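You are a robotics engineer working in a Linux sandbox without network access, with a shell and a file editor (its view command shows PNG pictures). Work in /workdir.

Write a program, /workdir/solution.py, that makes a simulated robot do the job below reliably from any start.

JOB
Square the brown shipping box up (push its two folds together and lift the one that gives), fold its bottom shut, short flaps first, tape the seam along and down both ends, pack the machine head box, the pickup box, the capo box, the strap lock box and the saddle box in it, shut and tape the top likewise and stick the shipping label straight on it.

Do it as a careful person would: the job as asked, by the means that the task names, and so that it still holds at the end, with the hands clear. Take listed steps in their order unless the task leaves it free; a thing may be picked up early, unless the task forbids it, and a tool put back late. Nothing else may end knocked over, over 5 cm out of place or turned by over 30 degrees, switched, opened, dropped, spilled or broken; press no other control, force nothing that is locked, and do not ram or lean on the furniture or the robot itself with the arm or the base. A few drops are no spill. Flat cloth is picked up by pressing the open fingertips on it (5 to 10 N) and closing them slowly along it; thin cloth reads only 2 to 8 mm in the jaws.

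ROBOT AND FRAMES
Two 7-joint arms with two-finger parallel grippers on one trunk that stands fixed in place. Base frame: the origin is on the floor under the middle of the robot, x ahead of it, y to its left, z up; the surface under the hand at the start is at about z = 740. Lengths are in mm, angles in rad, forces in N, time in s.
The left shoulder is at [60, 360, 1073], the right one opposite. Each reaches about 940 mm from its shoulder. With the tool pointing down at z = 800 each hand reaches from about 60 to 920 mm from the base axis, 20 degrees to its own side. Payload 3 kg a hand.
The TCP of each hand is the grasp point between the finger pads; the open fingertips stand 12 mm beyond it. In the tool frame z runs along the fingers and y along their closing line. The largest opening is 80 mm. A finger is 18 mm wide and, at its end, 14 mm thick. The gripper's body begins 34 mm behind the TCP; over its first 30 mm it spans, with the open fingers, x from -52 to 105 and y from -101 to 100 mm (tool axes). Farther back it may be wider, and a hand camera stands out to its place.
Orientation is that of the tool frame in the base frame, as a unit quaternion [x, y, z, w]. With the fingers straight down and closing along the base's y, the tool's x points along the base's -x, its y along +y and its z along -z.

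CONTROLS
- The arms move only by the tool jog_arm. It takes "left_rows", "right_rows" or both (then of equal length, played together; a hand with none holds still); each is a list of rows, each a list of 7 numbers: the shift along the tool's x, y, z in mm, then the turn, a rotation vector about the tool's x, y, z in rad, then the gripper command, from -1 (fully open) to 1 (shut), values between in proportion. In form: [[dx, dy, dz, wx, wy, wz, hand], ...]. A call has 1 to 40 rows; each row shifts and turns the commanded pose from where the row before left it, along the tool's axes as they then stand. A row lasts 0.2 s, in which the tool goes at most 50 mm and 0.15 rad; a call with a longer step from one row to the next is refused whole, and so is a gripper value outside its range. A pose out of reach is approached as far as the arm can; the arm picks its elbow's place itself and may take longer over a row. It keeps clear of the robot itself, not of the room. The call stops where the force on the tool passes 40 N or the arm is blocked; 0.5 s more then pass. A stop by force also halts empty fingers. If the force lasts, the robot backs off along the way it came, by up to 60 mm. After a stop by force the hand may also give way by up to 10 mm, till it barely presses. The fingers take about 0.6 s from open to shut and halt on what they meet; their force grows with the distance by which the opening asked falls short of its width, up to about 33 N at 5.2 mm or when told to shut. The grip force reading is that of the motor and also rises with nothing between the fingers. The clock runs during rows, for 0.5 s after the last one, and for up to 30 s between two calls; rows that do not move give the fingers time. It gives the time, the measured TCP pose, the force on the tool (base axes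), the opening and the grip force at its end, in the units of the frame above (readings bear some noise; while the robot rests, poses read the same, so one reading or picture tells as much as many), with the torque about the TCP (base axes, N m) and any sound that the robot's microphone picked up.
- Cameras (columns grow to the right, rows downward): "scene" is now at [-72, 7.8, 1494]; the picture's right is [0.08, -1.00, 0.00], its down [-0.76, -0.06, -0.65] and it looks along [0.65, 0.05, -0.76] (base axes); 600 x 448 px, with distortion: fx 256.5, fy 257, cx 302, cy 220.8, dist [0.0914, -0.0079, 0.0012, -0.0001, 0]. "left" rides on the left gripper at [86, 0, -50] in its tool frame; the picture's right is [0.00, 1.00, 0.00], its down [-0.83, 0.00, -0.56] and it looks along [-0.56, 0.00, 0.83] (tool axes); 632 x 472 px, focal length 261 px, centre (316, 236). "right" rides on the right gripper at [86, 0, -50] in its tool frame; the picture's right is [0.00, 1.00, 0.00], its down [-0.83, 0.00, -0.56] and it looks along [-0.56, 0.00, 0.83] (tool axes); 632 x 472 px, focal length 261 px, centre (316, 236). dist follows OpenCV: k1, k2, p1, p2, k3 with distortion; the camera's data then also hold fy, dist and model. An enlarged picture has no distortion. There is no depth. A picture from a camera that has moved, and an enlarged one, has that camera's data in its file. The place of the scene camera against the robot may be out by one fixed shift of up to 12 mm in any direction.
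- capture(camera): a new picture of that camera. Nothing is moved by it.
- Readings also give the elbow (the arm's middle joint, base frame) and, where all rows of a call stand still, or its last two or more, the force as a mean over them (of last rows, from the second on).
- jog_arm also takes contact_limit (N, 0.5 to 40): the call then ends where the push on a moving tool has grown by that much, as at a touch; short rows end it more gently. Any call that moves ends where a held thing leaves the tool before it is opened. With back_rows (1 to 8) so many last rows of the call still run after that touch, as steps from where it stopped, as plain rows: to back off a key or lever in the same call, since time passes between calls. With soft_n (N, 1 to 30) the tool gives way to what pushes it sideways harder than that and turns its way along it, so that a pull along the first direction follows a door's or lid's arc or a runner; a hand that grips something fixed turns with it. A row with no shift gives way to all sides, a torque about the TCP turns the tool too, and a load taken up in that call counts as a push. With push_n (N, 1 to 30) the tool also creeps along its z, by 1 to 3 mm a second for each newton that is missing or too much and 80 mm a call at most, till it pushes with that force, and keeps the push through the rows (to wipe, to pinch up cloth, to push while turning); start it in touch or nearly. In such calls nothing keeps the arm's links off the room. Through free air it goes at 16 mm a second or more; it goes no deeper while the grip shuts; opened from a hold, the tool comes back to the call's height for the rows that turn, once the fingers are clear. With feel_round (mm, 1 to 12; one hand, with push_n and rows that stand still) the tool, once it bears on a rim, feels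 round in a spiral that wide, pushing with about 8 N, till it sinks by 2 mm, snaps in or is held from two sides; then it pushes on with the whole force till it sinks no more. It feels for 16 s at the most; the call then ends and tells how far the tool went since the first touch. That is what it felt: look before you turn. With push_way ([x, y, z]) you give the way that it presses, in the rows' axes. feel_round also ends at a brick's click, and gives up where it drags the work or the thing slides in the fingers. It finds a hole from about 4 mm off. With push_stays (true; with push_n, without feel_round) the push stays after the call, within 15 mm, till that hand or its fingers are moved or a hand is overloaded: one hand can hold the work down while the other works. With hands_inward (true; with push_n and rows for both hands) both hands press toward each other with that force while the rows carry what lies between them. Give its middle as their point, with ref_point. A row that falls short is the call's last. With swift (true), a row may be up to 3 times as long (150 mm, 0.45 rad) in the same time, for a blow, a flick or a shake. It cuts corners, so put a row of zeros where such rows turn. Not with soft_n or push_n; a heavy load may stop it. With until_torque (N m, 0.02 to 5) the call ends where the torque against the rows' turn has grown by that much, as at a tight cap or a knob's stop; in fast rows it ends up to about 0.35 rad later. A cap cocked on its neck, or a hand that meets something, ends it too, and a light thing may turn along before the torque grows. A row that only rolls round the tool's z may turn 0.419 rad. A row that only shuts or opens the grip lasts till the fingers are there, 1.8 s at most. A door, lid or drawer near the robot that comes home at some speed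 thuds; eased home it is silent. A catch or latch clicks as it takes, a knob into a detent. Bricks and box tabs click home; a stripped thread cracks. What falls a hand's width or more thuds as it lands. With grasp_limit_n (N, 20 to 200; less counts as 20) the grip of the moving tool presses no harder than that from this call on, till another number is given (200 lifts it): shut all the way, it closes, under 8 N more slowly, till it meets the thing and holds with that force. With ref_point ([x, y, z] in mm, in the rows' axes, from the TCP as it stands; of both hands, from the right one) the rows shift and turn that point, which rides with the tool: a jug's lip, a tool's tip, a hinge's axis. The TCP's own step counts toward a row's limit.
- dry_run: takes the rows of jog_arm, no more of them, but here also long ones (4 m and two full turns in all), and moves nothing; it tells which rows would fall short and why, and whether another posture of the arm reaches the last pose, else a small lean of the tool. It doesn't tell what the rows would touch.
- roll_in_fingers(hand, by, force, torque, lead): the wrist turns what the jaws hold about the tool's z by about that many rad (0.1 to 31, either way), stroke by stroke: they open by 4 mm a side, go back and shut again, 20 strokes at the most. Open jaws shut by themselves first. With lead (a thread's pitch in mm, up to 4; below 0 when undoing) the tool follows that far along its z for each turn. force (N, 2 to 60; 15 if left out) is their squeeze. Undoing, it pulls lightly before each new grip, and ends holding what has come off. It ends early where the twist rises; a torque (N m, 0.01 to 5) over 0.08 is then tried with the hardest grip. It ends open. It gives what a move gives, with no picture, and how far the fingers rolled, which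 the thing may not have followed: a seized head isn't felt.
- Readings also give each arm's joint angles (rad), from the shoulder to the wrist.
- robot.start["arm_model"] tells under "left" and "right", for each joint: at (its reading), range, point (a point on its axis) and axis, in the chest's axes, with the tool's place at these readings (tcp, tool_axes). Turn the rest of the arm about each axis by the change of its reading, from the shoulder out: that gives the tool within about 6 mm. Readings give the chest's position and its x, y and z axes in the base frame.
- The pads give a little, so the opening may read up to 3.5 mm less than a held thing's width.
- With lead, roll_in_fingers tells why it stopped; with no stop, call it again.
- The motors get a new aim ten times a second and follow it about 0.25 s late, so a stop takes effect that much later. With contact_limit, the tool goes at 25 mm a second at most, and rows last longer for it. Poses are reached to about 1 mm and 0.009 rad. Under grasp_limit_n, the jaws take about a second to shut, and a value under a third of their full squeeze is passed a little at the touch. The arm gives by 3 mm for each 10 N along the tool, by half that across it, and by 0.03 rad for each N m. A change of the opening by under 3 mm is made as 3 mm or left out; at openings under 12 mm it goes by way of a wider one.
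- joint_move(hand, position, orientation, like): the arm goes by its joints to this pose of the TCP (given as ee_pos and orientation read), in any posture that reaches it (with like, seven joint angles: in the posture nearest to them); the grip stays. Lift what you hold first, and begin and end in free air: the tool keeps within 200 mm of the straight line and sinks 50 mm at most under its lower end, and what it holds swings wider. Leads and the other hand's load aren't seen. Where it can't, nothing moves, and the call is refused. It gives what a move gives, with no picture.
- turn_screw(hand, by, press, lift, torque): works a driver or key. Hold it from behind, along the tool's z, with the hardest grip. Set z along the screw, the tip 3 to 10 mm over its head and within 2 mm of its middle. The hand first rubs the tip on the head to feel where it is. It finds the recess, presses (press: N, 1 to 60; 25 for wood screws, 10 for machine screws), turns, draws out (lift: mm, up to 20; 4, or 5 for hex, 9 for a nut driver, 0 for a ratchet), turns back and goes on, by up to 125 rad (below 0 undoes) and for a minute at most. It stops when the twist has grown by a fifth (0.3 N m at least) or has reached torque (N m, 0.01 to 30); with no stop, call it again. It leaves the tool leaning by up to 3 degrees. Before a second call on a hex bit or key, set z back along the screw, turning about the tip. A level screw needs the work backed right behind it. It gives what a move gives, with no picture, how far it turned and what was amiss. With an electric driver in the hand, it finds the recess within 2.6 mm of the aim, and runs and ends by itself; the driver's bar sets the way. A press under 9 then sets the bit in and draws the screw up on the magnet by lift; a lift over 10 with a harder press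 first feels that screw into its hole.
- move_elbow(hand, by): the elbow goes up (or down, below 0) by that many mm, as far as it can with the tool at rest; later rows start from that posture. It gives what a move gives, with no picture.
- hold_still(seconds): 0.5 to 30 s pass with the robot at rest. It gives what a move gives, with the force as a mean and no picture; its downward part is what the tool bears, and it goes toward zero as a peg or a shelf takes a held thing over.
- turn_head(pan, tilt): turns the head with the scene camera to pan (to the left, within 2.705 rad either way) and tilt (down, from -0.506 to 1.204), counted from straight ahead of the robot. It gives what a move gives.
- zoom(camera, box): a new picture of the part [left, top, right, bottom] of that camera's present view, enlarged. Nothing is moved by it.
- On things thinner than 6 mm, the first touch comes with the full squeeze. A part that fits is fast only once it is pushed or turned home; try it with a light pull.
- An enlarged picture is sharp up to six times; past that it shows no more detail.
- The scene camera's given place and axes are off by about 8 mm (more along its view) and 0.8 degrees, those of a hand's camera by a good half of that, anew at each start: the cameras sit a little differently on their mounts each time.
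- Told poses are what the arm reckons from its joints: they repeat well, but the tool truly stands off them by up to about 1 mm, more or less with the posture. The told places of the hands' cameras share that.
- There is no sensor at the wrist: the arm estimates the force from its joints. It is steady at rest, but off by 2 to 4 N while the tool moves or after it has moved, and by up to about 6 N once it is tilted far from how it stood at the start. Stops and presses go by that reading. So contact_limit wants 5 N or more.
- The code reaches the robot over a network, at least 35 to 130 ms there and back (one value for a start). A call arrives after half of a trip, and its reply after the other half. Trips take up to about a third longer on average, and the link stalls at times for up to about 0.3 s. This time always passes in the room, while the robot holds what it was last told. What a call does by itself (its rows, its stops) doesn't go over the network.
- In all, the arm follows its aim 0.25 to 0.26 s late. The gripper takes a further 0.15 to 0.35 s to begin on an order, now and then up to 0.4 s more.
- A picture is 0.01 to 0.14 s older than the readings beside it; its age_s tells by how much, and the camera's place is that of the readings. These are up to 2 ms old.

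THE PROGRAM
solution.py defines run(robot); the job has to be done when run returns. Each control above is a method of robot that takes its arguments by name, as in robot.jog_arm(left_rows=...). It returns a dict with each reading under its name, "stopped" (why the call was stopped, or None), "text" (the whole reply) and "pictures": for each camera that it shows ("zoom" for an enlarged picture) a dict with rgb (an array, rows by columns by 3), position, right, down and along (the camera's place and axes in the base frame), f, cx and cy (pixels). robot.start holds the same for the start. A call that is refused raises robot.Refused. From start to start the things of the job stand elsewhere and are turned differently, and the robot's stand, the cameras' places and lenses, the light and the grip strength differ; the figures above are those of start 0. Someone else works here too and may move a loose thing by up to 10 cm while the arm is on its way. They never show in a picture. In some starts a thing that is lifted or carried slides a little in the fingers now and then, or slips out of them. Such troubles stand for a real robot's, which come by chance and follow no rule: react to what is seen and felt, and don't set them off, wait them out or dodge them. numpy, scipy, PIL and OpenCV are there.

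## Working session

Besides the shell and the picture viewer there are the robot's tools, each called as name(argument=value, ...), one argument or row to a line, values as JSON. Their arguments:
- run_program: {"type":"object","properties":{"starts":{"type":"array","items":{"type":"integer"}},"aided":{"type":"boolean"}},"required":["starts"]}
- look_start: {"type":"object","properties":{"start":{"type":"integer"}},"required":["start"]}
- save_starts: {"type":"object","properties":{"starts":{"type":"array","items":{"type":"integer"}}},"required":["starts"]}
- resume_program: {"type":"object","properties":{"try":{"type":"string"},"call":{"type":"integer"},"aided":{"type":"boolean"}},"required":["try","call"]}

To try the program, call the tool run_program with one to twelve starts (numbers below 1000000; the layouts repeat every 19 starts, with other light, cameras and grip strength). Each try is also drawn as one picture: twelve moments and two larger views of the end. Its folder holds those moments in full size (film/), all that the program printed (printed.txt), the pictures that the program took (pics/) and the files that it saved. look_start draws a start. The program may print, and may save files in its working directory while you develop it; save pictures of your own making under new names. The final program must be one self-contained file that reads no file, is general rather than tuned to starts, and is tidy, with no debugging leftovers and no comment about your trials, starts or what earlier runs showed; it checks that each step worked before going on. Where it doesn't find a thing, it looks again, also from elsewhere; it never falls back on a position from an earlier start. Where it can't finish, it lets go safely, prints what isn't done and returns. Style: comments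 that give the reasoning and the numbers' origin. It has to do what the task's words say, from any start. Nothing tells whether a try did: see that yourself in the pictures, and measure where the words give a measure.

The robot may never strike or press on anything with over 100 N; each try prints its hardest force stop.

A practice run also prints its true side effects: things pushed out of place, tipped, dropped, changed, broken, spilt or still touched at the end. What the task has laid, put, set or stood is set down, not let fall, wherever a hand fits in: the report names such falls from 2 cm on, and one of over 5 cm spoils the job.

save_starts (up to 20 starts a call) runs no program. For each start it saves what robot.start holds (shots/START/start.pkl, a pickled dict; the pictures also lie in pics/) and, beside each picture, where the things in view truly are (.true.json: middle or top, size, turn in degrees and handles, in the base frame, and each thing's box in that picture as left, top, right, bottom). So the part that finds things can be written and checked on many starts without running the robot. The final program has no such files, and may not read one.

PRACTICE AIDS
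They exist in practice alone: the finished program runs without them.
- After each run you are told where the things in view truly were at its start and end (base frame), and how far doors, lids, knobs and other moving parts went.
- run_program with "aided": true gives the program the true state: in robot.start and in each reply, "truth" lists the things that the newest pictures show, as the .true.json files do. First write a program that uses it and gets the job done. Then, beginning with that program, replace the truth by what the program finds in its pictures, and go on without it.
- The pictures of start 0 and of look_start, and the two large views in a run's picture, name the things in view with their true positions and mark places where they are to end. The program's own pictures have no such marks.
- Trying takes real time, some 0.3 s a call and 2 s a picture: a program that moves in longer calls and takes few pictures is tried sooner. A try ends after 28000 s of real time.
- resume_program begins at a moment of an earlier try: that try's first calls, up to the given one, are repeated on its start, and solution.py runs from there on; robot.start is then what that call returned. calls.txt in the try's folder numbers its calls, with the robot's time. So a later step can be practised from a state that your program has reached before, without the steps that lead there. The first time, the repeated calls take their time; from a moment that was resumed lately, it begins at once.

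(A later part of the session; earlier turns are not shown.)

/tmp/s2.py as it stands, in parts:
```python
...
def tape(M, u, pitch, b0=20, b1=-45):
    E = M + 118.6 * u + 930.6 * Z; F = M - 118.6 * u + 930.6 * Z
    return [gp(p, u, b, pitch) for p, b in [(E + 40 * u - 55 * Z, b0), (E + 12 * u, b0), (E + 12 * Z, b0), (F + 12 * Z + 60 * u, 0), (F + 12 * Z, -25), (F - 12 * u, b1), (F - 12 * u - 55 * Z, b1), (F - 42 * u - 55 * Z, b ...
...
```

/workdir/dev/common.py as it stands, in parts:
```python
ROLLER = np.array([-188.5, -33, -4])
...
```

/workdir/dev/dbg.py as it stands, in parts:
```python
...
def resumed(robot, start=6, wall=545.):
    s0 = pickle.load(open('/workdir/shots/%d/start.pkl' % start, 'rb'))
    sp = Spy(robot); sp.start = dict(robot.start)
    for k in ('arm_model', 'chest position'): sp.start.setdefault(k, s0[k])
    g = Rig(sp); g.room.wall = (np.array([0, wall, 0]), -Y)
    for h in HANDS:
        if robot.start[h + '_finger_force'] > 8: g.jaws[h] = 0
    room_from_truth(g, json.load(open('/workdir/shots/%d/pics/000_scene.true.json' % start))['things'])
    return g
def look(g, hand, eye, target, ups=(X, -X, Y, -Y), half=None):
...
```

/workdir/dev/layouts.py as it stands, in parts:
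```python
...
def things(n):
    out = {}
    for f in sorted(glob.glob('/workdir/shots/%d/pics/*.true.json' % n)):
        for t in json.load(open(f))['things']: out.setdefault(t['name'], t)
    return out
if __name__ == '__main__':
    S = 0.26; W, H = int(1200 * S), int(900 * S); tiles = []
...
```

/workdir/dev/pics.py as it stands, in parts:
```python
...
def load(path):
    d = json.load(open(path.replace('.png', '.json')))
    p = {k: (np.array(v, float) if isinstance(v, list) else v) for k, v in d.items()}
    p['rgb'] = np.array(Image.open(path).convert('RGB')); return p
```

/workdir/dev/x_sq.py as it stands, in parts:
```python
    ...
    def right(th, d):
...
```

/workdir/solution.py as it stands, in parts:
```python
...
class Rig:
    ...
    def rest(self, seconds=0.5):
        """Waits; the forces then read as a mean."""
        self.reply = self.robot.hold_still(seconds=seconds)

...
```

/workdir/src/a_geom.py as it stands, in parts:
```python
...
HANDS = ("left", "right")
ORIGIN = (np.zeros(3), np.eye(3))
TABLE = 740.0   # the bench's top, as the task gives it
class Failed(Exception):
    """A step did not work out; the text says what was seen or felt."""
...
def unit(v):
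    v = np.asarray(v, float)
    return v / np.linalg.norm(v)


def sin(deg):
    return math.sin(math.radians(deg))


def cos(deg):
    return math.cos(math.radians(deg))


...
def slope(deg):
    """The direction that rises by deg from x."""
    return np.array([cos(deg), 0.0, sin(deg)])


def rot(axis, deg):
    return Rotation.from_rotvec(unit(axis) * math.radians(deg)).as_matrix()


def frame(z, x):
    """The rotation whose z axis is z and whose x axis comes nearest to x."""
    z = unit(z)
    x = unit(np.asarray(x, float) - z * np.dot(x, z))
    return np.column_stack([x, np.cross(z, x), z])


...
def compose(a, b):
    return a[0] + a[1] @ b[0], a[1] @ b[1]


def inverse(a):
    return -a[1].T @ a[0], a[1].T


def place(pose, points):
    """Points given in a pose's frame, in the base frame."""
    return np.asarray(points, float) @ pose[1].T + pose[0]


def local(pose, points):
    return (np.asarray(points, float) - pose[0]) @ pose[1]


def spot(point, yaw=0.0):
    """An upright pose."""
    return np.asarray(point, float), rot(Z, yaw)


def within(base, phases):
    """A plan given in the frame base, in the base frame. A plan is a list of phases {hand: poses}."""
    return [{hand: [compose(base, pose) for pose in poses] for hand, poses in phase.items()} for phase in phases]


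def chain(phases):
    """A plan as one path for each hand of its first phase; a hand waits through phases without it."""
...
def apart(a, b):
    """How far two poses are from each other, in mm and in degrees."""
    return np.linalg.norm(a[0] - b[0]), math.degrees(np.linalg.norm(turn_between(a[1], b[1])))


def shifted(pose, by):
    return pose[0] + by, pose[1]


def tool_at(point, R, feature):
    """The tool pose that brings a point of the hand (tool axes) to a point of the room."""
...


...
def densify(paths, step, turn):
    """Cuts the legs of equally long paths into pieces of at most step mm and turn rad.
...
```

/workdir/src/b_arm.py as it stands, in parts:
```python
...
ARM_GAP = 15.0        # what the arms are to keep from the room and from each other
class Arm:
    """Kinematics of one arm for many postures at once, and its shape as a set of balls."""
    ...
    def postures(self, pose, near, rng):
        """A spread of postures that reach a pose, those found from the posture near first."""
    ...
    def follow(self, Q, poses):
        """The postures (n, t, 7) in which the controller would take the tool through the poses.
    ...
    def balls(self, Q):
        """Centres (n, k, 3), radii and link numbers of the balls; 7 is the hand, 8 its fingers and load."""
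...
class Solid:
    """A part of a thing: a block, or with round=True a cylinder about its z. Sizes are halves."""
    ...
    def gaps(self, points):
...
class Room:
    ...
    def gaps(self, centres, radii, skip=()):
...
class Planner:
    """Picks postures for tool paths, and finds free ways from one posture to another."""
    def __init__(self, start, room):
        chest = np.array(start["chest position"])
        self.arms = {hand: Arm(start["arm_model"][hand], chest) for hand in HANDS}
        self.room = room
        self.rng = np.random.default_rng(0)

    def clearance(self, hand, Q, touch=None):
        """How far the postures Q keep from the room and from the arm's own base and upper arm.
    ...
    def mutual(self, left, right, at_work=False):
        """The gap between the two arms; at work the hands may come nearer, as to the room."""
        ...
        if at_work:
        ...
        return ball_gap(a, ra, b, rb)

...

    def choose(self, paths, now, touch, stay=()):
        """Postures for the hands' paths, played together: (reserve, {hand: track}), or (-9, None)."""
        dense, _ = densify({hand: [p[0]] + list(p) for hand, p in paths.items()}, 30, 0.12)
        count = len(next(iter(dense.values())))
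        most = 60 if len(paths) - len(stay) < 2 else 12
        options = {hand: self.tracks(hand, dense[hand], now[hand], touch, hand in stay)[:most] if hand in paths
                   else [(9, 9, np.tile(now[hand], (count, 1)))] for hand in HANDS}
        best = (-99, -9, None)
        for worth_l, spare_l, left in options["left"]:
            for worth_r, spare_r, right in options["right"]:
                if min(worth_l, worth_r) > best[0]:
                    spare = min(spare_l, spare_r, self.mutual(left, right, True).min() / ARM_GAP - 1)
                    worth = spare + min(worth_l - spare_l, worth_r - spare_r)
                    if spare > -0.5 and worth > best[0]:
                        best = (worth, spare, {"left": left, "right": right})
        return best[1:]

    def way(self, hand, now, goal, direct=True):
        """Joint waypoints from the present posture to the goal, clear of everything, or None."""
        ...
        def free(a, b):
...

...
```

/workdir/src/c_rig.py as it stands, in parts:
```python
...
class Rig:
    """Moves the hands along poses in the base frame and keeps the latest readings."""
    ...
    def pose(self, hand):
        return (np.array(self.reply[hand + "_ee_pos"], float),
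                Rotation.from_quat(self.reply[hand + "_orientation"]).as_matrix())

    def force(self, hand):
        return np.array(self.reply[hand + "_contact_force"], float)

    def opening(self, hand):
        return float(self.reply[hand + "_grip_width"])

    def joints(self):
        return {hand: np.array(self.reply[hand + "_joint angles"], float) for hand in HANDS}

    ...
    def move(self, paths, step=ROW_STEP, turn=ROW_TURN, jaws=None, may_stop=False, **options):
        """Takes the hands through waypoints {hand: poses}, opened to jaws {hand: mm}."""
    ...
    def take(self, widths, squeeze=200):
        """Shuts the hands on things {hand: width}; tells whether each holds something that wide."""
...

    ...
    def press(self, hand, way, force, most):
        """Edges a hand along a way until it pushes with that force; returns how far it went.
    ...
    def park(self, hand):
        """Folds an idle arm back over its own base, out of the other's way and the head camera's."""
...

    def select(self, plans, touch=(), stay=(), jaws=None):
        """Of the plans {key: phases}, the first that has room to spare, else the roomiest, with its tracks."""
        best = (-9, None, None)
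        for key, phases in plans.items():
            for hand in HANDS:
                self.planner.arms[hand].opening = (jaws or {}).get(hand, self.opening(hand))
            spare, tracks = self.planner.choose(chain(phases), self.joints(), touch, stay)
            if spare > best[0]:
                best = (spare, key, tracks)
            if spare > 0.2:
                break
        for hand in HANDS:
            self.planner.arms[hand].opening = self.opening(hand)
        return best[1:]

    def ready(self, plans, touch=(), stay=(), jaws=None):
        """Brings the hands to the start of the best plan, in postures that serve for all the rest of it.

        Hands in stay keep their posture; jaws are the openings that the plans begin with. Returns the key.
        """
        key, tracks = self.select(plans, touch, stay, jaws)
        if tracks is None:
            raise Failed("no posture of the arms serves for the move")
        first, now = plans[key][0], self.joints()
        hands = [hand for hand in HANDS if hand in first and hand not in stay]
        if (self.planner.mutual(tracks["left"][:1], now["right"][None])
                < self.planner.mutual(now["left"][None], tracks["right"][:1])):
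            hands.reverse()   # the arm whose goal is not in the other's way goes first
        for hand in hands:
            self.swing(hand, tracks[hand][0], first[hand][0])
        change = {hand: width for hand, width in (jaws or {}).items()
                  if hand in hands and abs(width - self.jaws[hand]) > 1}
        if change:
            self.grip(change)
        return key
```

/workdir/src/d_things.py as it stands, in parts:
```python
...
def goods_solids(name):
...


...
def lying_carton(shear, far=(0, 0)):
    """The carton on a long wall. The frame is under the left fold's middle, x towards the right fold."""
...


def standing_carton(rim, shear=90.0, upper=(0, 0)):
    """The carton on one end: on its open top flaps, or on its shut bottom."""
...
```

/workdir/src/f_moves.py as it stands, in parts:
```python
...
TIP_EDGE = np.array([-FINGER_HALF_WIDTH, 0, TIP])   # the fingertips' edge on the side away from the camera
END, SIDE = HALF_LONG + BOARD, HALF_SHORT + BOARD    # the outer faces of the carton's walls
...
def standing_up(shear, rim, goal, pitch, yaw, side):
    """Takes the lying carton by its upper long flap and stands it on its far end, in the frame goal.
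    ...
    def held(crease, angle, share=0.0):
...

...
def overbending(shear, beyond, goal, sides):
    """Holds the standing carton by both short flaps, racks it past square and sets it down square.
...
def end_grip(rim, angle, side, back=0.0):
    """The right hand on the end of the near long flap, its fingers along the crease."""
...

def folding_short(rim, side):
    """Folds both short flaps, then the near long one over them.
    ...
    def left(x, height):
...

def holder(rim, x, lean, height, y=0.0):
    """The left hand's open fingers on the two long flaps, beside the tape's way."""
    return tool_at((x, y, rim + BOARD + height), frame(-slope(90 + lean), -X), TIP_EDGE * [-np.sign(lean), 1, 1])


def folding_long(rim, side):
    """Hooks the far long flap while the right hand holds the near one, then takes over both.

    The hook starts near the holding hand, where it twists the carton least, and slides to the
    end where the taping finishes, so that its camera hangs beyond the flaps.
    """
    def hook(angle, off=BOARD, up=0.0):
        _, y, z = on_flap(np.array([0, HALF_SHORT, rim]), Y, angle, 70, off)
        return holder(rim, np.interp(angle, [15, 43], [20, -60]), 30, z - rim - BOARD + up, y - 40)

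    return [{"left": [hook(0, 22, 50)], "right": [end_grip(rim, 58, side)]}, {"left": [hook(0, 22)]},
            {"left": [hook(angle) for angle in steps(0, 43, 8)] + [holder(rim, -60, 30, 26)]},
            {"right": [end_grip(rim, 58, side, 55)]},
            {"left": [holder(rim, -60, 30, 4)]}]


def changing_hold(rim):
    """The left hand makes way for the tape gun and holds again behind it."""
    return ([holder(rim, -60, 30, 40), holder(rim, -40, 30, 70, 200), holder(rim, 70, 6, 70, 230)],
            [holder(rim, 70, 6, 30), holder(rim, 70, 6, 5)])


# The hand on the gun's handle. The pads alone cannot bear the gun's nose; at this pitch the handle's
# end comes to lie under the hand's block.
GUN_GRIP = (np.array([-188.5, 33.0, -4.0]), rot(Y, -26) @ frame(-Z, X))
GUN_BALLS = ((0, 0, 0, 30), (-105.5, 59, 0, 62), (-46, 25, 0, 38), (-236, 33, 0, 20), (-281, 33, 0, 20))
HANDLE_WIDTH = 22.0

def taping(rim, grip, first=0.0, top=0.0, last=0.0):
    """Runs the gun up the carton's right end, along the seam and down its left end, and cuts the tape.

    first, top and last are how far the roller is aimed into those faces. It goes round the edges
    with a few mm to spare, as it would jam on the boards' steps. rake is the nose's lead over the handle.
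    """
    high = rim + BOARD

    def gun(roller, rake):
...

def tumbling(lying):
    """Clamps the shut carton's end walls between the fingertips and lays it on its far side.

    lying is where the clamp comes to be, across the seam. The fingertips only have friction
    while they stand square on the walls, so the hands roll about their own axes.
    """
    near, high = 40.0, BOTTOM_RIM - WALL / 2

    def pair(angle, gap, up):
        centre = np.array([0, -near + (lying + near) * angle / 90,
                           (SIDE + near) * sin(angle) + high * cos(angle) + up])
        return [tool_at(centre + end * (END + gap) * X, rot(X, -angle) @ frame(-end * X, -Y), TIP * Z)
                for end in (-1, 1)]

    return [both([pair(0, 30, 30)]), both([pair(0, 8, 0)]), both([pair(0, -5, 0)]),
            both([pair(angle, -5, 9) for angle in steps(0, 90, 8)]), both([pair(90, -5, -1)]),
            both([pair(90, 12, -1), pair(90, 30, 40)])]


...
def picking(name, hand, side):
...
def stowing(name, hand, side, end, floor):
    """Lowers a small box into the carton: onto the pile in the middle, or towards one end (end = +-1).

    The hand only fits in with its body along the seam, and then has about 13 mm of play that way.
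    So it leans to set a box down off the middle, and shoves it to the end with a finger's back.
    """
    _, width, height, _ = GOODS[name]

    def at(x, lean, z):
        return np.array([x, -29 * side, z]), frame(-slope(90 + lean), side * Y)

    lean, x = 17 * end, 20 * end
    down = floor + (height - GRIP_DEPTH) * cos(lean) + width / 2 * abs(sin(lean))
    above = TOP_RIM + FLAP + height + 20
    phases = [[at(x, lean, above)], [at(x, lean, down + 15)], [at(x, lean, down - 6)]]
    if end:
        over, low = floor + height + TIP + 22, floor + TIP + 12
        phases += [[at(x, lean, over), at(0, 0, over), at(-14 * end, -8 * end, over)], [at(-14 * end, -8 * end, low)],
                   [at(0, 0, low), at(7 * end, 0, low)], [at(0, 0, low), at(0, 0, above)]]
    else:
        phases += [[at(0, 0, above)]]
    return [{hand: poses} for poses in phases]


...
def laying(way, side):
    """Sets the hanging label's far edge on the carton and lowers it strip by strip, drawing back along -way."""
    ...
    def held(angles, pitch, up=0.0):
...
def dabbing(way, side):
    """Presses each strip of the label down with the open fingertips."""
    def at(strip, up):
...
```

```bash
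cd /workdir; python3 - <<'E'
p='/workdir/src/f_moves.py'; s=open(p).read()
s=s.replace('''holder(rim, 70, 6, 70, 230)],
            [holder(rim, 70, 6, 30), holder(rim, 70, 6, 5)])''','''holder(rim, 70, -6, 70, 230)],
            [holder(rim, 70, -6, 30), holder(rim, 70, -6, 4)])''')
i=s.index('def taping('); j=s.index('def tumbling(')
s=s[:i]+'''WALL_GIVE, TOP_GIVE = 7.0, 4.0   # how far arm and grip give when the roller presses on a wall and on the top


def taping(rim, grip, felt):
    """Runs the gun up the carton's right end, along the seam and down its left end, and cuts the tape.

    felt shifts the gun's path to where touch has found the carton. The roller goes round the edges with
    a few mm to spare, as it would jam on the boards' steps. rake is the nose's lead over the handle.
    """
    high = rim + BOARD

    def gun(point, rake, part=np.zeros(3)):
        return compose(tool_at(point + felt, rot(Y, rake) @ np.column_stack([-Z, X, -Y]), part), grip)

    def edge(end, angle, out, rake):
        return gun(np.array([end * END, 0, high]) + (ROLLER + out) * slope(angle), rake)

    def wall(end, down, out, rake):
        return gun(np.array([end * (END + ROLLER + out), 0, high - down]), rake)

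    def seam(x, out, rake):
        return gun(np.array([x, 0, high + ROLLER + out]), rake)

    def cut(rake, out):
        return gun(np.array([-END - out, 0, high - 43]), rake, BLADE)

    aside, again = changing_hold(rim)
    return [{"left": [holder(rim, -60, 30, 0)], "right": [wall(1, 62, 40, 20)]},
            {"right": [wall(1, 62, 6, 20)]},
            {"right": [wall(1, 5, -WALL_GIVE, 20), edge(1, 20, -3, 17), edge(1, 45, 2, 12), edge(1, 70, 4, 8),
                       edge(1, 90, 4, 5), seam(END - 14, 4, -4)]},
            {"right": [seam(END - 30, -TOP_GIVE, -10), seam(END - 65, -TOP_GIVE, -12)]},
            {"left": aside},
            {"right": [seam(0, -TOP_GIVE, -20), seam(15 - END, -TOP_GIVE, -35)]},
            {"left": again},
            {"right": [seam(4 - END, -TOP_GIVE, -40), edge(-1, 110, 0, -42), edge(-1, 135, 2, -45),
                       edge(-1, 160, 2, -48), wall(-1, 9, 3, -50)]},
            {"right": [wall(-1, 68, -WALL_GIVE, -50)]},
            {"right": [cut(rake, -3) for rake in (-42, -35)]},
            {"right": [cut(-35, 50)]},
            {"left": [holder(rim, 70, -6, 80)]}]


def fetching_gun(grip):
    return [{"right": [shifted(grip, up * Z)]} for up in (130, 40, 0, 140)]


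'''+s[j:]
s=s.replace('''        phases += [[at(x, lean, over), at(0, 0, over), at(-14 * end, -8 * end, over)], [at(-14 * end, -8 * end, low)],
                   [at(0, 0, low), at(7 * end, 0, low)], [at(0, 0, low), at(0, 0, above)]]''','''        phases += [[at(x, lean, over), at(0, 0, over), at(-14 * end, -8 * end, over)],
                   [at(-14 * end, -8 * end, low), at(0, 0, low), at(3 * end, 0, low)], [at(0, 0, above)]]''')
open(p,'w').write(s)
E
cat > src/e_sight.py <<'E'


# ---------------------------------------------------------------- seeing

class Sight:
    def __init__(self, rig):
        self.rig, self.things = rig, rig.room.things
E
cat > src/g_job.py <<'E'


# ---------------------------------------------------------------- the job

WORK_HEADING = -55.0   # of the seam; with it both arms reach the carton's ends and the gun's whole run


class Job:
    """The steps of the job. Each looks again just before it touches, and checks what it has done."""

    def __init__(self, robot):
        self.rig = Rig(robot)
        self.sight = Sight(self.rig)
        self.things = self.rig.room.things
        self.shear = 2.0
        self.work = None   # where the carton is to stand

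    def where(self, name):
        return self.things[name][0]

    def expect(self, name, pose=None, solids=None):
        """Notes what a step should have made of a thing; the next look starts from that."""
        self.things[name] = (pose or self.where(name), solids or self.things[name][1])

    def carry(self, hand, grip=None, balls=()):
        """Tells the planner what a hand holds: balls in the frame in which the tool's pose is grip."""
        self.rig.planner.arms[hand].load = [(*local(grip, ball[:3]), ball[3]) for ball in balls]

    def approach(self, name, plan, keys, jaws, touch=None, stay=()):
        """Brings the hands before a thing for the best of the plans plan(*key), and looks at it from there.

        If the thing has been moved meanwhile, this starts over. Returns the key and the phases.
        """
        for _ in range(4):
            before = self.where(name)
            key = self.rig.ready({key: within(before, plan(*key)) for key in keys},
                                 [name] if touch is None else touch, stay, jaws)
            self.sight.look(name)
            shift, turn = apart(before, self.where(name))
            if shift < 15 and turn < 6:
                return key, within(self.where(name), plan(*key))
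        raise Failed(f"the {name} does not stay in its place")

    def survey(self):
        self.sight.survey()
        # The flat carton's own place is the one that is sure to be free.
        self.work = spot(place(self.where(CARTON), [HALF_LONG + HALF_SHORT, 0, 0]), WORK_HEADING)

    # ---- the carton

    def open_carton(self):
        rig = self.rig
        _, (over, near, down, push, away) = self.approach(
            CARTON, squaring, [(0,), (-25,), (25,)], {"left": 40, "right": 10})
        rig.move(chain([over, near]))
        rig.move(down, contact_limit=12)
        rig.move(push)
        rig.move(away)
        self.shear = self.sight.look(CARTON, lying_carton, 30.0)
        if self.shear < 15:
            raise Failed(f"the carton's walls only opened by {self.shear:.0f} degrees")

    def stand_carton(self, rim, goal):
        rig = self.rig
        keys = [(pitch, yaw, side) for pitch in ((20, 30) if rim == BOTTOM_RIM else (0, 8))
                for yaw, side in ((0, 1), (0, -1), (20, 1), (-20, -1))]
        _, (before, grasp, turned, stood, away) = self.approach(
            CARTON, lambda *key: standing_up(self.shear, rim, compose(inverse(self.where(CARTON)), goal), *key),
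            keys, {"right": 60})
        rig.move(chain([before, grasp]), step=25)
        if not rig.take({"right": BOARD}):
            raise Failed("the flap is not in the fingers")
        rig.move(turned, step=20, turn=0.08)
        rig.move(stood, step=5)
        rig.grip({"right": 30})
        rig.move(away)
        self.expect(CARTON, goal)
        self.shear = self.sight.look(CARTON, lambda shear: standing_carton(rim, shear), self.shear)

    def stand_bottom_up(self):
        self.stand_carton(BOTTOM_RIM, (self.work[0], self.where(CARTON)[1]))

    def set_square(self):
        rig = self.rig
        _, (over, down, racked, stood, away) = self.approach(
            CARTON, lambda *sides: overbending(self.shear, 134, compose(inverse(self.where(CARTON)), self.work), sides),
            [(1, 1), (1, -1), (-1, 1), (-1, -1)], {"left": 50, "right": 50})
        rig.move(chain([over, down]), step=25)
        if not rig.take({"left": BOARD, "right": BOARD}):
            raise Failed("the short flaps are not in the fingers")
        rig.move(racked, step=20, turn=0.1)
        rig.move(stood)
        rig.grip({"left": 40, "right": 40})
        rig.move(away)
        self.expect(CARTON, self.work)
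        self.shear = self.sight.look(CARTON, lambda shear: standing_carton(BOTTOM_RIM, shear), 90.0)

    def fold_flaps(self, rim):
        """Shuts the upper end, short flaps first; the left hand stays on it."""
        rig = self.rig

        def plan(side):
            return folding_short(rim, side) + [{"right": [end_grip(rim, 58, side, 55)]}]

        (side,), (over, down, push, hook, across, inward, roll, lift, _) = self.approach(
            CARTON, plan, [(-1,), (1,)], {"left": 50, "right": 0})
        rig.move(chain([over, down]), step=25)
        if not rig.take({"left": BOARD}):
            raise Failed("the short flap is not in the fingers")
        rig.move(push, step=8)
        rig.grip({"left": 80})
        rig.move(hook, step=10)
        rig.move(across, step=25, jaws={"right": 40})
        rig.move(inward, step=15)
        if not rig.take({"right": BOARD}):
            raise Failed("the long flap is not in the fingers")
        rig.move(roll, step=10, turn=0.06)
        rig.move(lift, step=25)
        self.expect(CARTON, solids=standing_carton(rim, upper=(85, 0)))
        aside, again = changing_hold(rim)
        phases = within(self.where(CARTON), folding_long(rim, side) + [{"left": aside + again}])
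        rig.ready({0: phases}, [CARTON], stay=["right"])
        _, down, hook, leave, flat, _ = phases
        rig.move(down, step=20)
        rig.move(hook, step=8)
        rig.grip({"right": 12})
        rig.move(leave, step=15)
        rig.move(flat, step=8)
        rig.press("left", -Z, 18, 20)
        self.expect(CARTON, solids=standing_carton(rim, upper=SHUT))

    def turn_over(self):
        rig = self.rig
        (lying,), (over, near, clamp, turned, down, away) = self.approach(
            CARTON, tumbling, [(42,)], {"left": 50, "right": 50})
        rig.move(chain([over, near]), step=20)
        rig.move(clamp, step=4)
        rig.move(turned, step=20, turn=0.1)
        rig.move(down, step=5)
        rig.move(away, step=10)
        self.expect(CARTON, compose(self.where(CARTON), spot((-HALF_LONG, lying, 0))), lying_carton(90, SHUT))
        self.shear = 90.0
        rig.park("left")
        self.stand_carton(TOP_RIM, self.work)

    # ---- the tape

    def take_gun(self):
        rig = self.rig
        _, (over, near, down, lift) = self.approach(TAPE_GUN, lambda: fetching_gun(GUN_GRIP), [()], {"right": 50})
        rig.move(chain([over, near]))
        rig.move(down, contact_limit=12)
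        if not rig.take({"right": HANDLE_WIDTH}):
            raise Failed("the tape gun is not in the fingers")
        self.gun_place = self.things.pop(TAPE_GUN)[0]
        self.carry("right", GUN_GRIP, GUN_BALLS)
        rig.move(lift, step=20)

    def put_gun_back(self, grip):
        rig = self.rig
        over, near, down, lift = phases = within(self.gun_place, fetching_gun(grip))
        rig.ready({0: phases})
        rig.move(near, step=25)
        rig.move(down, step=8)
        rig.grip({"right": 50})
        self.carry("right")
        self.things[TAPE_GUN] = (self.gun_place, GUN)
        rig.move(lift)

    def tape_seam(self, rim):
        rig = self.rig
        self.take_gun()
        felt = np.zeros(3)
        self.approach(CARTON, lambda: taping(rim, GUN_GRIP, felt), [()], {}, stay=["left"])
        carton, grip = self.where(CARTON), self.sight.held(TAPE_GUN, "right", GUN, GUN_GRIP)

        def go(phase, step):
            rig.move(within(carton, taping(rim, grip, felt))[phase], step=step, turn=0.08)

        def feel(way, force, expected):
            felt[:] += (rig.press("right", carton[1] @ way, force, expected + 10) - expected) * way

        go(1, 10)
        feel(-X, 4.5, 6 + WALL_GIVE)
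        go(2, 5)
        feel(-Z, 10, 4 + TOP_GIVE)
        go(3, 6)
        go(4, 30)
        go(5, 10)
        go(6, 30)
        rig.press("left", -Z, 16, 20)
        go(7, 4)
        feel(X, 3.5, 3 + WALL_GIVE)
        go(8, 4)
        go(9, 4)
        go(10, 8)
        go(11, 30)
        rig.park("left")
        self.put_gun_back(grip)

    # ---- the goods

    def pack(self, name, end, floor):
        rig, width = self.rig, GOODS[name][1]
        for hand in HANDS:
            rig.park(hand) if hand == "right" else None
        (hand, _), (over, near, down, lift) = self.approach(
            name, lambda *key: picking(name, *key), [(hand, side) for hand in HANDS for side in (1, -1)],
            {hand: min(80, width + 22) for hand in HANDS})
        rig.move(chain([over, near]))
        rig.move(down, contact_limit=8)
        if not rig.take({hand: width}, 20):
            raise Failed(f"the {name} is not in the fingers")
        pose = self.things.pop(name)[0]
        length, _, height, _ = GOODS[name]
        self.carry(hand, compose(inverse(pose), rig.aim[hand]),
                   [(x, 0, height / 2, 32) for x in (25 - length / 2, 0, length / 2 - 25)])
        rig.move(lift, step=25)
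        _, (over, near, down, *rest) = self.approach(
            CARTON, lambda side: stowing(name, hand, side, end, floor), [(1,), (-1,)], {})
        rig.move(chain([over, near]), step=15)
        rig.move(down, step=4, contact_limit=5, may_stop=True)
        rig.grip({hand: width + 12})
        self.carry(hand)
        if end:
            rig.move(rest[0], step=15)
            rig.grip({hand: 0})
            rig.move(rest[1], step=10)
            rig.grip({hand: 80})
            rig.grip({hand: 60})
        rig.move(rest[-1], step=25)

    # ---- the label

    def stick_label(self):
        rig = self.rig
        rig.park("left")
        _, (over, under, pinch, peel) = self.approach(SHIPPING_LABEL, peeling, [(1,), (-1,)], {"right": 40})
        rig.move(chain([over, under]), step=20)
        rig.move(pinch, step=4, jaws={"right": 20})
        rig.grip({"right": 0})
        rig.move(peel, step=5)
        self.expect(SHIPPING_LABEL, solids=LABEL[1:])
        self.carry("right", ORIGIN, [(0, 0, 60, 55), (0, 0, 95, 50)])
        keys = [(yaw, side) for yaw in (0, 180, 90, -90) for side in (1, -1)]
        (yaw, _), (over, near, laid, away) = self.approach(
            CARTON, lambda yaw, side: laying(rot(Z, yaw) @ X, side), keys, {})
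        rig.move(chain([over, near]), step=15)
        rig.move(laid, step=4, turn=0.05)
        rig.grip({"right": 20})
        self.carry("right")
        rig.move(away, step=6)
        _, (over, near, dabs, away) = self.approach(
            CARTON, lambda side: dabbing(rot(Z, yaw) @ X, side), [(1,), (-1,)], {"right": 40})
        rig.move(chain([over, near]))
        rig.move(dabs, step=12)
        rig.move(away)

    def steps(self):
        """The job as (what is done, method, arguments)."""
        # The two large boxes go to the carton's ends, on its short flaps; the others are piled up between them.
        packing, pile = [], BOARD
        for name, end in zip(GOODS, (-1, 1, 0, 0, 0)):
            packing.append((f"pack the {name}", self.pack, name, end, 2 * BOARD if end else pile))
            pile += 0 if end else GOODS[name][2]
        return [("find the things", self.survey),
                ("open the flat carton", self.open_carton),
                ("stand it bottom up", self.stand_bottom_up),
                ("set it square", self.set_square),
                ("fold its bottom shut", self.fold_flaps, BOTTOM_RIM),
                ("tape its bottom", self.tape_seam, BOTTOM_RIM),
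                ("turn it over", self.turn_over),
                *packing,
                ("fold its top shut", self.fold_flaps, TOP_RIM),
                ("tape its top", self.tape_seam, TOP_RIM),
                ("stick the label on", self.stick_label)]
E
cat > dev/world.py <<'E'
# ---- development: rough truth of each layout
import json, glob, pickle, os, time
np.set_printoptions(precision=1, suppress=True, linewidth=170)
WALLS = {2: 620., 16: 590., 1: 560., 5: 555.}
GUNS = {1: (455, -235, -2), 16: (692, -232, -15.6)}
LEAF = {0: (870, 100, -90), 1: (773, 213, -107), 2: (870, 210, -90), 3: (890, 140, -90), 4: (870, 140, -90), 5: (890, 230, -90), 6: (900, 140, -90), 7: (870, 110, -90), 8: (790, 100, -90), 9: (770, 170, -85), 10: (870, 160, -90), 11: (780, 90, -97), 12: (782, 99, -75), 13: (930, 340, -90), 14: (885, 120, -90), 15: (860, 155, -90), 16: (1030, 200, -80), 17: (820, 190, -90), 18: (990, 130, -90)}
def layout_things(n):
    out = {}
    for f in sorted(glob.glob('/workdir/shots/%d/pics/*.true.json' % n)):
        for t in json.load(open(f))['things']: out.setdefault(t['name'], t)
    return out
def true_pose(name, T):
    if name in GOODS and name in T: return spot([*T[name]['centre'][:2], TABLE], T[name]['yaw'])
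    if name == TAPE_GUN and 'red tape gun' in T: t = T['red tape gun']; return compose(spot(t['centre'], t['yaw']), spot((141.5, -50.5, 0)))
    if name == SHIPPING_LABEL and 'shipping label' in T: t = T['shipping label']; return spot(t['centre'], t['yaw'] + 90)
def fill_room(room, n):
    T = layout_things(n); room.wall = (np.array([0, WALLS.get(n, 545.), 0]), -Y)
    if n in GUNS: T['red tape gun'] = {'centre': [*GUNS[n][:2], 769.], 'yaw': GUNS[n][2]}
    for name in GOODS: room.things[name] = (true_pose(name, T), goods_solids(name))
    room.things[TAPE_GUN] = (true_pose(TAPE_GUN, T), GUN); room.things[SHIPPING_LABEL] = (true_pose(SHIPPING_LABEL, T), LABEL)
    t = T['brown shipping box']; room.things[CARTON] = (compose(spot([*t['centre'][:2], TABLE], t['yaw']), spot((-115, 0, 0))), lying_carton(2.))
    room.things['leaflet'] = (spot([*LEAF[n][:2], TABLE], LEAF[n][2]), [Solid((0, 100, 132), (210, 100, 132))])
def why(rig, phases, touch=(), stay=(), jaws=None, log=print):
    P = rig.planner; now = rig.joints(); paths = chain(phases)
    for h in HANDS: P.arms[h].opening = (jaws or {}).get(h, rig.opening(h))
    ends = np.cumsum([len(next(iter(p.values()))) for p in phases]); ph = lambda leg: int(np.searchsorted(ends, leg))
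    dense, legs = densify({h: [p[0]] + list(p) for h, p in paths.items()}, 30, 0.12); best = {}
    for h in paths:
        arm = P.arms[h]; Q = now[h][None] if h in stay else arm.postures(dense[h][0], now[h], P.rng)
        if not len(Q): log('     %s first pose unreachable %s' % (h, dense[h][0][0])); continue
        T, res = arm.follow(Q, dense[h]); cl = np.array([P.clearance(h, t, touch).min() for t in T])
        i = int(np.argmax(np.minimum(res, cl / ARM_GAP - 1))); t = T[i]; c, r, link = arm.balls(t); k = int(np.argmin(P.clearance(h, t, touch)))
        bonus = 15. * (link >= 7); parts = {}
        def note(n, gp, ok): gp = np.where(ok, gp + bonus, 999); parts[n] = (gp.min(), link[gp.argmin()])
        note('bench', c[k, :, 2] - TABLE - r, (link >= 2) & (link < 8)); note('wall', (c[k] - rig.room.wall[0]) @ rig.room.wall[1] - r, link >= 2)
        for n, (pose, solids) in rig.room.things.items(): note(n, np.min([s.gaps(local(pose, c[k])) for s in solids], axis=0) - r, (link >= 2) & ((link < 5) | (n not in touch)))
        n = min(parts, key=parts.get); m = np.minimum(t - arm.low, arm.high - t); j = np.unravel_index(m.argmin(), m.shape)
        log('     %s res %.1f (j%d %.2f ph%d) clear %.0f ph%d [%s %.0f link%d] q0 %s' % (h[0], res[i], j[1] + 1, m.min(), ph(legs[j[0]]), cl[i], ph(legs[k]), n, *parts[n], np.round(t[0], 1)))
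        best[h] = t
    m = P.mutual(*[best.get(h, np.tile(now[h], (len(legs), 1))) for h in HANDS], True); log('     mutual %.0f ph%d' % (m.min(), ph(legs[int(m.argmin())])))
E
cat > dev/fake.py <<'E'
"""offline kinematic check: python3 dev/fake.py layouts [first_step last_step] [-v]"""
import sys, glob, os
os.environ['OMP_NUM_THREADS'] = os.environ['OPENBLAS_NUM_THREADS'] = '1'
for f in sorted(glob.glob('/workdir/src/*.py')) + ['/workdir/dev/world.py']: exec(compile(open(f).read(), f, 'exec'))
class Fake:
    class Refused(Exception): pass
    def __init__(s, n):
        s.start = pickle.load(open('/workdir/shots/%d/start.pkl' % n, 'rb')); s.n = n; s.clock = 0
        s.arms = {h: Arm(s.start['arm_model'][h], np.array(s.start['chest position'])) for h in HANDS}
        s.q = {h: np.array(s.start[h + '_joint angles']) for h in HANDS}; s.w = {h: 80. for h in HANDS}; s.inhand = {h: 0 for h in HANDS}
        s.aim = {h: s.arms[h].pose(s.q[h]) for h in HANDS}; s.start = dict(s.start, **s.reply())
    def reply(s):
        r = {'stopped': None, 'clock': s.clock, 'text': ''}
        for h in HANDS:
            p, R = s.arms[h].pose(s.q[h]); r.update({h + '_ee_pos': p, h + '_orientation': Rotation.from_matrix(R).as_quat(), h + '_contact_force': np.zeros(3), h + '_grip_width': s.w[h], h + '_joint angles': s.q[h]})
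        return r
    def jog_arm(s, **kw):
        t = 0
        for h in HANDS:
            poses = []
            for row in kw.get(h + '_rows', []):
                s.aim[h] = compose(s.aim[h], (np.array(row[:3]), Rotation.from_rotvec(row[3:6]).as_matrix())); poses.append(s.aim[h]); s.w[h] = max((1 - row[6]) * 40, s.inhand[h])
                if s.w[h] > s.inhand[h]: s.inhand[h] = 0
            if poses: s.q[h] = s.arms[h].follow(s.q[h][None], poses)[0][0, -1]; t = max(t, sum(max(0.2, np.linalg.norm(r[:3]) / 25 * ('contact_limit' in kw)) for r in kw[h + '_rows']))
        s.clock += t + 0.6; return s.reply()
    def joint_move(s, hand, position, orientation, like):
        s.clock += 1 + 1.5 * np.abs(s.q[hand] - like).max(); s.aim[hand] = (np.array(position), Rotation.from_quat(orientation).as_matrix())
        s.q[hand] = s.arms[hand].follow(np.array(like)[None], [s.aim[hand]])[0][0, -1]; return s.reply()
    def hold_still(s, seconds): s.clock += seconds; return s.reply()
def _take(g, widths, squeeze=200):
    g.robot.inhand.update(widths); g.grip({h: 0 for h in widths}); return True
def _press(g, hand, way, force, most):
    gone = most - 10; g.move({hand: [shifted(g.aim[hand], gone * way)]}); g.robot.clock += 5; return gone
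Rig.take, Rig.press = _take, _press
def _look(s, name, shape=None, value=None, **kw):
    if shape: s.things[name] = (s.things[name][0], shape(value))
    return value
Sight.survey = lambda s: fill_room(s.rig.room, s.rig.robot.n); Sight.look = _look; Sight.held = lambda s, name, hand, solids, grip: grip
LOG = []; _choose = Planner.choose; _select = Rig.select; VERB = '-v' in sys.argv
def choose(P, *a): r = _choose(P, *a); P.spares.append(r[0]); return r
def select(g, plans, touch=(), stay=(), jaws=None):
    g.planner.spares = []; key, tracks = _select(g, plans, touch, stay, jaws); sp = max(g.planner.spares)
    if tracks is None: LOG.append('NONE')
    elif sp < 0.2 or len(g.planner.spares) > 1: LOG.append('%.1f%s' % (sp, ('#%d' % list(plans).index(key)) * (len(plans) > 1)))
    if sp < 0 and VERB:
        for k in ([key] if tracks is not None else list(plans)[:4]): LOG.append('\n   %s' % (k,)); why(g, plans[k], touch, stay, jaws, lambda x: LOG.append('\n' + x))
        LOG.append('\n')
    return key, tracks
Planner.choose, Rig.select = choose, select
if __name__ == '__main__':
    args = [a for a in sys.argv[1:] if a[0] != '-']
    for a in sys.argv[1:]:
        if a.startswith('-x'): exec(a[2:])
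    for n in (range(19) if args[0] == 'all' else eval('[%s]' % args[0])):
        t0 = time.time(); robot = Fake(n); job = Job(robot); out = []
        for i, (what, method, *a) in enumerate(job.steps()):
            if len(args) > 1 and i > int(args[1]): break
            LOG.clear()
            try: method(*a)
            except Failed as e: out.append('[%d %s FAILED %s]' % (i, ' '.join(LOG), e)); break
            if LOG: out.append('[%d %s]' % (i, ' '.join(LOG)))
        print('L%d' % n, ' '.join(out), 'clock %.0f cpu %.0f' % (robot.clock, time.time() - t0), flush=True)
E
python3 dev/fake.py 6 -v
```

```text
L6 [5 NONE 
   () 
     l res 1.5 (j4 0.44 ph4) clear 88 ph5 [leaflet 88 link7] q0 [ 0.3 -0.   0.2  2.6  1.1  0.2 -1.4] 
     r res 2.3 (j2 0.55 ph1) clear 155 ph9 [carton 155 link4] q0 [-1.   1.1  1.3  1.9 -2.2  0.1  1.4] 
     mutual -40 ph6 
 FAILED no posture of the arms serves for the move] clock 135 cpu 5
```

```bash
cd /workdir; python3 - <<'E'
p='dev/world.py'; s=open(p).read()
s=s.replace('''log('     mutual %.0f ph%d' % (m.min(), ph(legs[int(m.argmin())])))''','''k = int(m.argmin())
    B = [P.arms[h].balls(best.get(h, np.tile(now[h], (len(legs), 1)))[k:k + 1]) for h in HANDS]; D = np.linalg.norm(B[0][0][0][:, None] - B[1][0][0], axis=2) - B[0][1][:, None] - B[1][1]; a, b = np.unravel_index(D.argmin(), D.shape)
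    log('     mutual %.0f ph%d links %d %d at %s' % (m.min(), ph(legs[k]), B[0][2][a], B[1][2][b], B[0][0][0][a].round()))
    if os.environ.get('DRAW'): draw(rig, {h: best.get(h, np.tile(now[h], (len(legs), 1)))[k] for h in HANDS})
def draw(rig, q, out='/tmp/m.png'):
    S = 0.5; tiles = []
    for a, b, o in ((-Y, -X, (640, 1000)), (X, -Z, (150, 1600))):
        im = np.full((560, 620, 3), 255, np.uint8); px = lambda p: (int((p @ a + o[0]) * S), int((p @ b + o[1]) * S))
        for name, (pose, solids) in rig.room.things.items():
            for s in solids:
                pts = place(compose(pose, s.pose), np.array([[i, j, k] for i in (-1, 1) for j in (-1, 1) for k in (-1, 1)]) * s.half); cv2.polylines(im, [cv2.convexHull(np.array([px(p) for p in pts]))], True, (120, 120, 120))
        for h, col in (('left', (200, 0, 0)), ('right', (0, 0, 200))):
            c, r, link = rig.planner.arms[h].balls(q[h][None])
            for p, rr in zip(c[0], r): cv2.circle(im, px(p), int(rr * S), col)
        tiles.append(im)
    cv2.imwrite(out, np.hstack(tiles))''')
open(p,'w').write(s)
E
DRAW=1 python3 dev/fake.py 6 -v
```

```text
L6 [5 NONE 
   () 
     l res 1.5 (j4 0.44 ph4) clear 88 ph5 [leaflet 88 link7] q0 [ 0.3 -0.   0.2  2.6  1.1  0.2 -1.4] 
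     r res 2.3 (j2 0.55 ph1) clear 155 ph9 [carton 155 link4] q0 [-1.   1.1  1.3  1.9 -2.2  0.1  1.4] 
     mutual -40 ph6 links 4 4 at [ 370.  155. 1298.] 
 FAILED no posture of the arms serves for the move] clock 135 cpu 5
```

View /tmp/m.png

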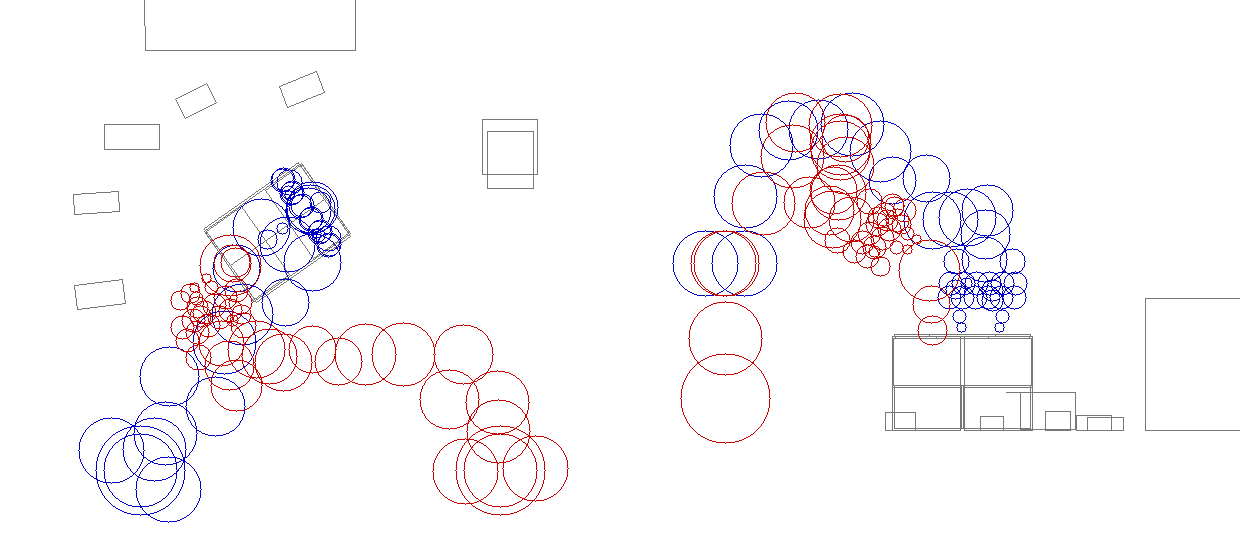

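```bash
cd /workdir; python3 - <<'E'
p='/workdir/src/f_moves.py'; s=open(p).read()
i=s.index('def holder('); j=s.index('def folding_long(')
s=s[:i]+'''def holder(rim, x, y, height, outward=-X, lean=30):
    """The left hand's open fingers on the shut flaps; it leans outward, away from the tape gun."""
    R = frame(-sin(lean) * outward - cos(lean) * Z, outward)
    return tool_at((x, y, rim + BOARD + height), R, TIP_EDGE * [-1, 1, 1])


'''+s[j:]
s=s.replace("holder(rim, np.interp(angle, [15, 43], [20, -60]), 30, z - rim - BOARD + up, y - 40)","holder(rim, np.interp(angle, [15, 43], [20, -60]), y - 40, z - rim - BOARD + up)")
s=s.replace("holder(rim, -60, 30, 26)","holder(rim, -60, 0, 26)").replace("holder(rim, -60, 30, 4)","holder(rim, -60, 0, 4)").replace("holder(rim, -60, 30, 0)","holder(rim, -60, 0, 0)")
i=s.index('def changing_hold('); j=s.index("# The hand on the gun's handle")
s=s[:i]+'''def changing_hold(rim):
    """Once the tape has caught both flaps, the left hand makes way and holds the carton from the side."""
    return [holder(rim, -60, 0, 45), holder(rim, -60, 130, 60, unit([-1, 1, 0]), 35),
            holder(rim, 0, 75, 30, Y, 40), holder(rim, 0, 66, 4, Y, 40)]


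'''+s[j:]
s=s.replace("    aside, again = changing_hold(rim)\n","")
s=s.replace('''            {"left": aside},
            {"right": [seam(0, -TOP_GIVE, -20), seam(15 - END, -TOP_GIVE, -35)]},
            {"left": again},
''','''            {"left": changing_hold(rim)},
            {"right": [seam(0, -TOP_GIVE, -20), seam(15 - END, -TOP_GIVE, -35)]},
''').replace("[holder(rim, 70, -6, 80)]","[holder(rim, 0, 90, 80, Y, 40)]")
open(p,'w').write(s)
p='/workdir/src/g_job.py'; s=open(p).read()
s=s.replace('''        aside, again = changing_hold(rim)
''','').replace('[{"left": aside + again}]','[{"left": changing_hold(rim)}]')
s=s.replace('''        go(5, 10)
        go(6, 30)
        rig.press("left", -Z, 16, 20)
        go(7, 4)
        feel(X, 3.5, 3 + WALL_GIVE)
        go(8, 4)
        go(9, 4)
        go(10, 8)
        go(11, 30)
''','''        rig.press("left", -Z, 16, 20)
        go(5, 10)
        go(6, 4)
        feel(X, 3.5, 3 + WALL_GIVE)
        go(7, 4)
        go(8, 4)
        go(9, 8)
        go(10, 30)
''')
open(p,'w').write(s)
E
DRAW=1 python3 dev/fake.py 6 -v
```

```text
L6 [5 NONE 
   () 
     l res 2.0 (j4 0.44 ph4) clear 87 ph4 [wall 87 link2] q0 [ 0.3 -0.   0.2  2.6  1.1  0.2 -1.4] 
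     r res 2.3 (j2 0.55 ph1) clear 155 ph8 [carton 155 link4] q0 [-1.   1.1  1.3  1.9 -2.2  0.1  1.4] 
     mutual -18 ph6 links 2 4 at [ 264.  257. 1313.] 
 FAILED no posture of the arms serves for the move] clock 135 cpu 4
```

```bash
cd /workdir; python3 - <<'E'
p='/workdir/src/b_arm.py'; s=open(p).read()
s=s.replace('''    def choose(self, paths, now, touch, stay=()):
        """Postures for the hands' paths, played together: (reserve, {hand: track}), or (-9, None)."""
        dense, _ = densify({hand: [p[0]] + list(p) for hand, p in paths.items()}, 30, 0.12)
        count = len(next(iter(dense.values())))
''','''    def choose(self, phases, now, touch, stay=(), shared=None):
        """Postures for a plan: (reserve, {hand: track}), or (-9, None).

        With shared, the other arm is going to make way after that many phases.
        """
        paths = chain(phases)
        dense, legs = densify({hand: [p[0]] + p for hand, p in paths.items()}, 30, 0.12)
        count = int(np.searchsorted(legs, len(next(iter(chain(phases[:shared]).values()))), "right"))
''')
s=s.replace("spare = min(spare_l, spare_r, self.mutual(left, right, True).min() / ARM_GAP - 1)","spare = min(spare_l, spare_r, self.mutual(left[:count], right[:count], True).min() / ARM_GAP - 1)")
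open(p,'w').write(s)
p='/workdir/src/c_rig.py'; s=open(p).read()
s=s.replace("def select(self, plans, touch=(), stay=(), jaws=None):","def select(self, plans, jaws, **terms):")
s=s.replace("(jaws or {}).get(hand, self.opening(hand))","jaws.get(hand, self.opening(hand))")
s=s.replace("self.planner.choose(chain(phases), self.joints(), touch, stay)","self.planner.choose(phases, self.joints(), **terms)")
s=s.replace("def ready(self, plans, touch=(), stay=(), jaws=None):","def ready(self, plans, jaws, touch=(), stay=(), shared=None):")
s=s.replace("self.select(plans, touch, stay, jaws)","self.select(plans, jaws, touch=touch, stay=stay, shared=shared)")
s=s.replace("(jaws or {}).items()","jaws.items()")
open(p,'w').write(s)
p='/workdir/src/f_moves.py'; s=open(p).read()
i=s.index('def changing_hold('); j=s.index("# The hand on the gun's handle")
s=s[:i]+'''def holding_aside(rim, x, lean):
    """Once the tape has caught both flaps, the left hand holds the carton from the far side of the gun's way."""
    return [{"left": poses} for poses in ([holder(rim, x, 100, 60, Y, lean)], [holder(rim, x, 66, 4, Y, lean)])]


'''+s[j:]
s=s.replace('''{"left": [holder(rim, -60, 0, 0)], "right": [wall(1, 62, 40, 20)]}''','''{"right": [wall(1, 62, 40, 20)]}''')
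s=s.replace('''            {"left": changing_hold(rim)},
''','').replace(''',
            {"left": [holder(rim, 0, 90, 80, Y, 40)]}]''',']')
open(p,'w').write(s)
p='/workdir/src/g_job.py'; s=open(p).read()
s=s.replace("def approach(self, name, plan, keys, jaws, touch=None, stay=()):","def approach(self, name, plan, keys, jaws, **terms):")
s=s.replace('''for key in keys},
                                 [name] if touch is None else touch, stay, jaws)''','''for key in keys}, jaws, [name], **terms)''')
s=s.replace(''' + [{"left": changing_hold(rim)}])
        rig.ready({0: phases}, [CARTON], stay=["right"])
        _, down, hook, leave, flat, _ = phases''',''')
        rig.ready({0: phases}, {}, [CARTON], stay=["right"])
        _, down, hook, leave, flat = phases''')
s=s.replace("rig.ready({0: phases})","rig.ready({0: phases}, {})")
s=s.replace('[()], {}, stay=["left"])','[()], {}, shared=4)')
i=s.index("        go(4, 30)"); j=s.index('        rig.park("left")\n        self.put_gun_back')
s=s[:i]+'''        rig.move({"left": [shifted(rig.aim["left"], 45 * Z)]}, step=25)
        plans = {}
        for key in ((0, 40), (-40, 40), (40, 40), (0, 30), (0, 55)):
            over, down = within(carton, holding_aside(rim, *key))
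            plans[key] = [{**over, "right": [rig.aim["right"]]}, down, *within(carton, taping(rim, grip, felt))[4:]]
        over, down, *_ = plans[rig.ready(plans, {}, [CARTON], stay=["right"])]
        rig.move(down, step=25)
        rig.press("left", -Z, 16, 20)
        go(4, 10)
        go(5, 4)
        feel(X, 3.5, 3 + WALL_GIVE)
        go(6, 4)
        go(7, 4)
        go(8, 8)
        rig.move({"left": over["left"]})
'''+s[j:]
open(p,'w').write(s)
p='/workdir/dev/fake.py'; s=open(p).read()
s=s.replace("def choose(P, *a): r = _choose(P, *a);","def choose(P, *a, **k): r = _choose(P, *a, **k);")
s=s.replace("def select(g, plans, touch=(), stay=(), jaws=None):","def select(g, plans, jaws, touch=(), stay=(), shared=None):").replace("_select(g, plans, touch, stay, jaws)","_select(g, plans, jaws, touch=touch, stay=stay, shared=shared)")
open(p,'w').write(s)
E
DRAW=1 python3 dev/fake.py 6 -v
```

```text
L6 [5 NONE 
   () 
     r res 2.3 (j2 0.55 ph1) clear 155 ph7 [carton 155 link4] q0 [-1.   1.1  1.3  1.9 -2.2  0.1  1.4] 
     mutual -91 ph4 links 6 8 at [ 463.  188. 1056.] 
 FAILED no posture of the arms serves for the move] clock 135 cpu 4
```

```bash
cd /workdir; python3 - <<'E'
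p='/workdir/dev/world.py'; s=open(p).read()
s=s.replace("def why(rig, phases, touch=(), stay=(), jaws=None, log=print):","def why(rig, phases, touch=(), stay=(), jaws=None, log=print, shared=None):")
s=s.replace("for h in HANDS], True); k = int(m.argmin())","for h in HANDS], True); m[[ph(l) >= (shared or 99) for l in legs]] = 999; k = int(m.argmin())")
open(p,'w').write(s)
p='/workdir/dev/fake.py'; s=open(p).read()
s=s.replace("lambda x: LOG.append('\\n' + x))","lambda x: LOG.append('\\n' + x), shared)")
open(p,'w').write(s)
E
DRAW=1 python3 dev/fake.py 6 -v
```

```text
L6 [5 NONE 
   () 
     r res 2.3 (j2 0.55 ph1) clear 155 ph7 [carton 155 link4] q0 [-1.   1.1  1.3  1.9 -2.2  0.1  1.4] 
     mutual 3 ph3 links 4 7 at [ 393.  126. 1146.] 
 FAILED no posture of the arms serves for the move] clock 135 cpu 7
```

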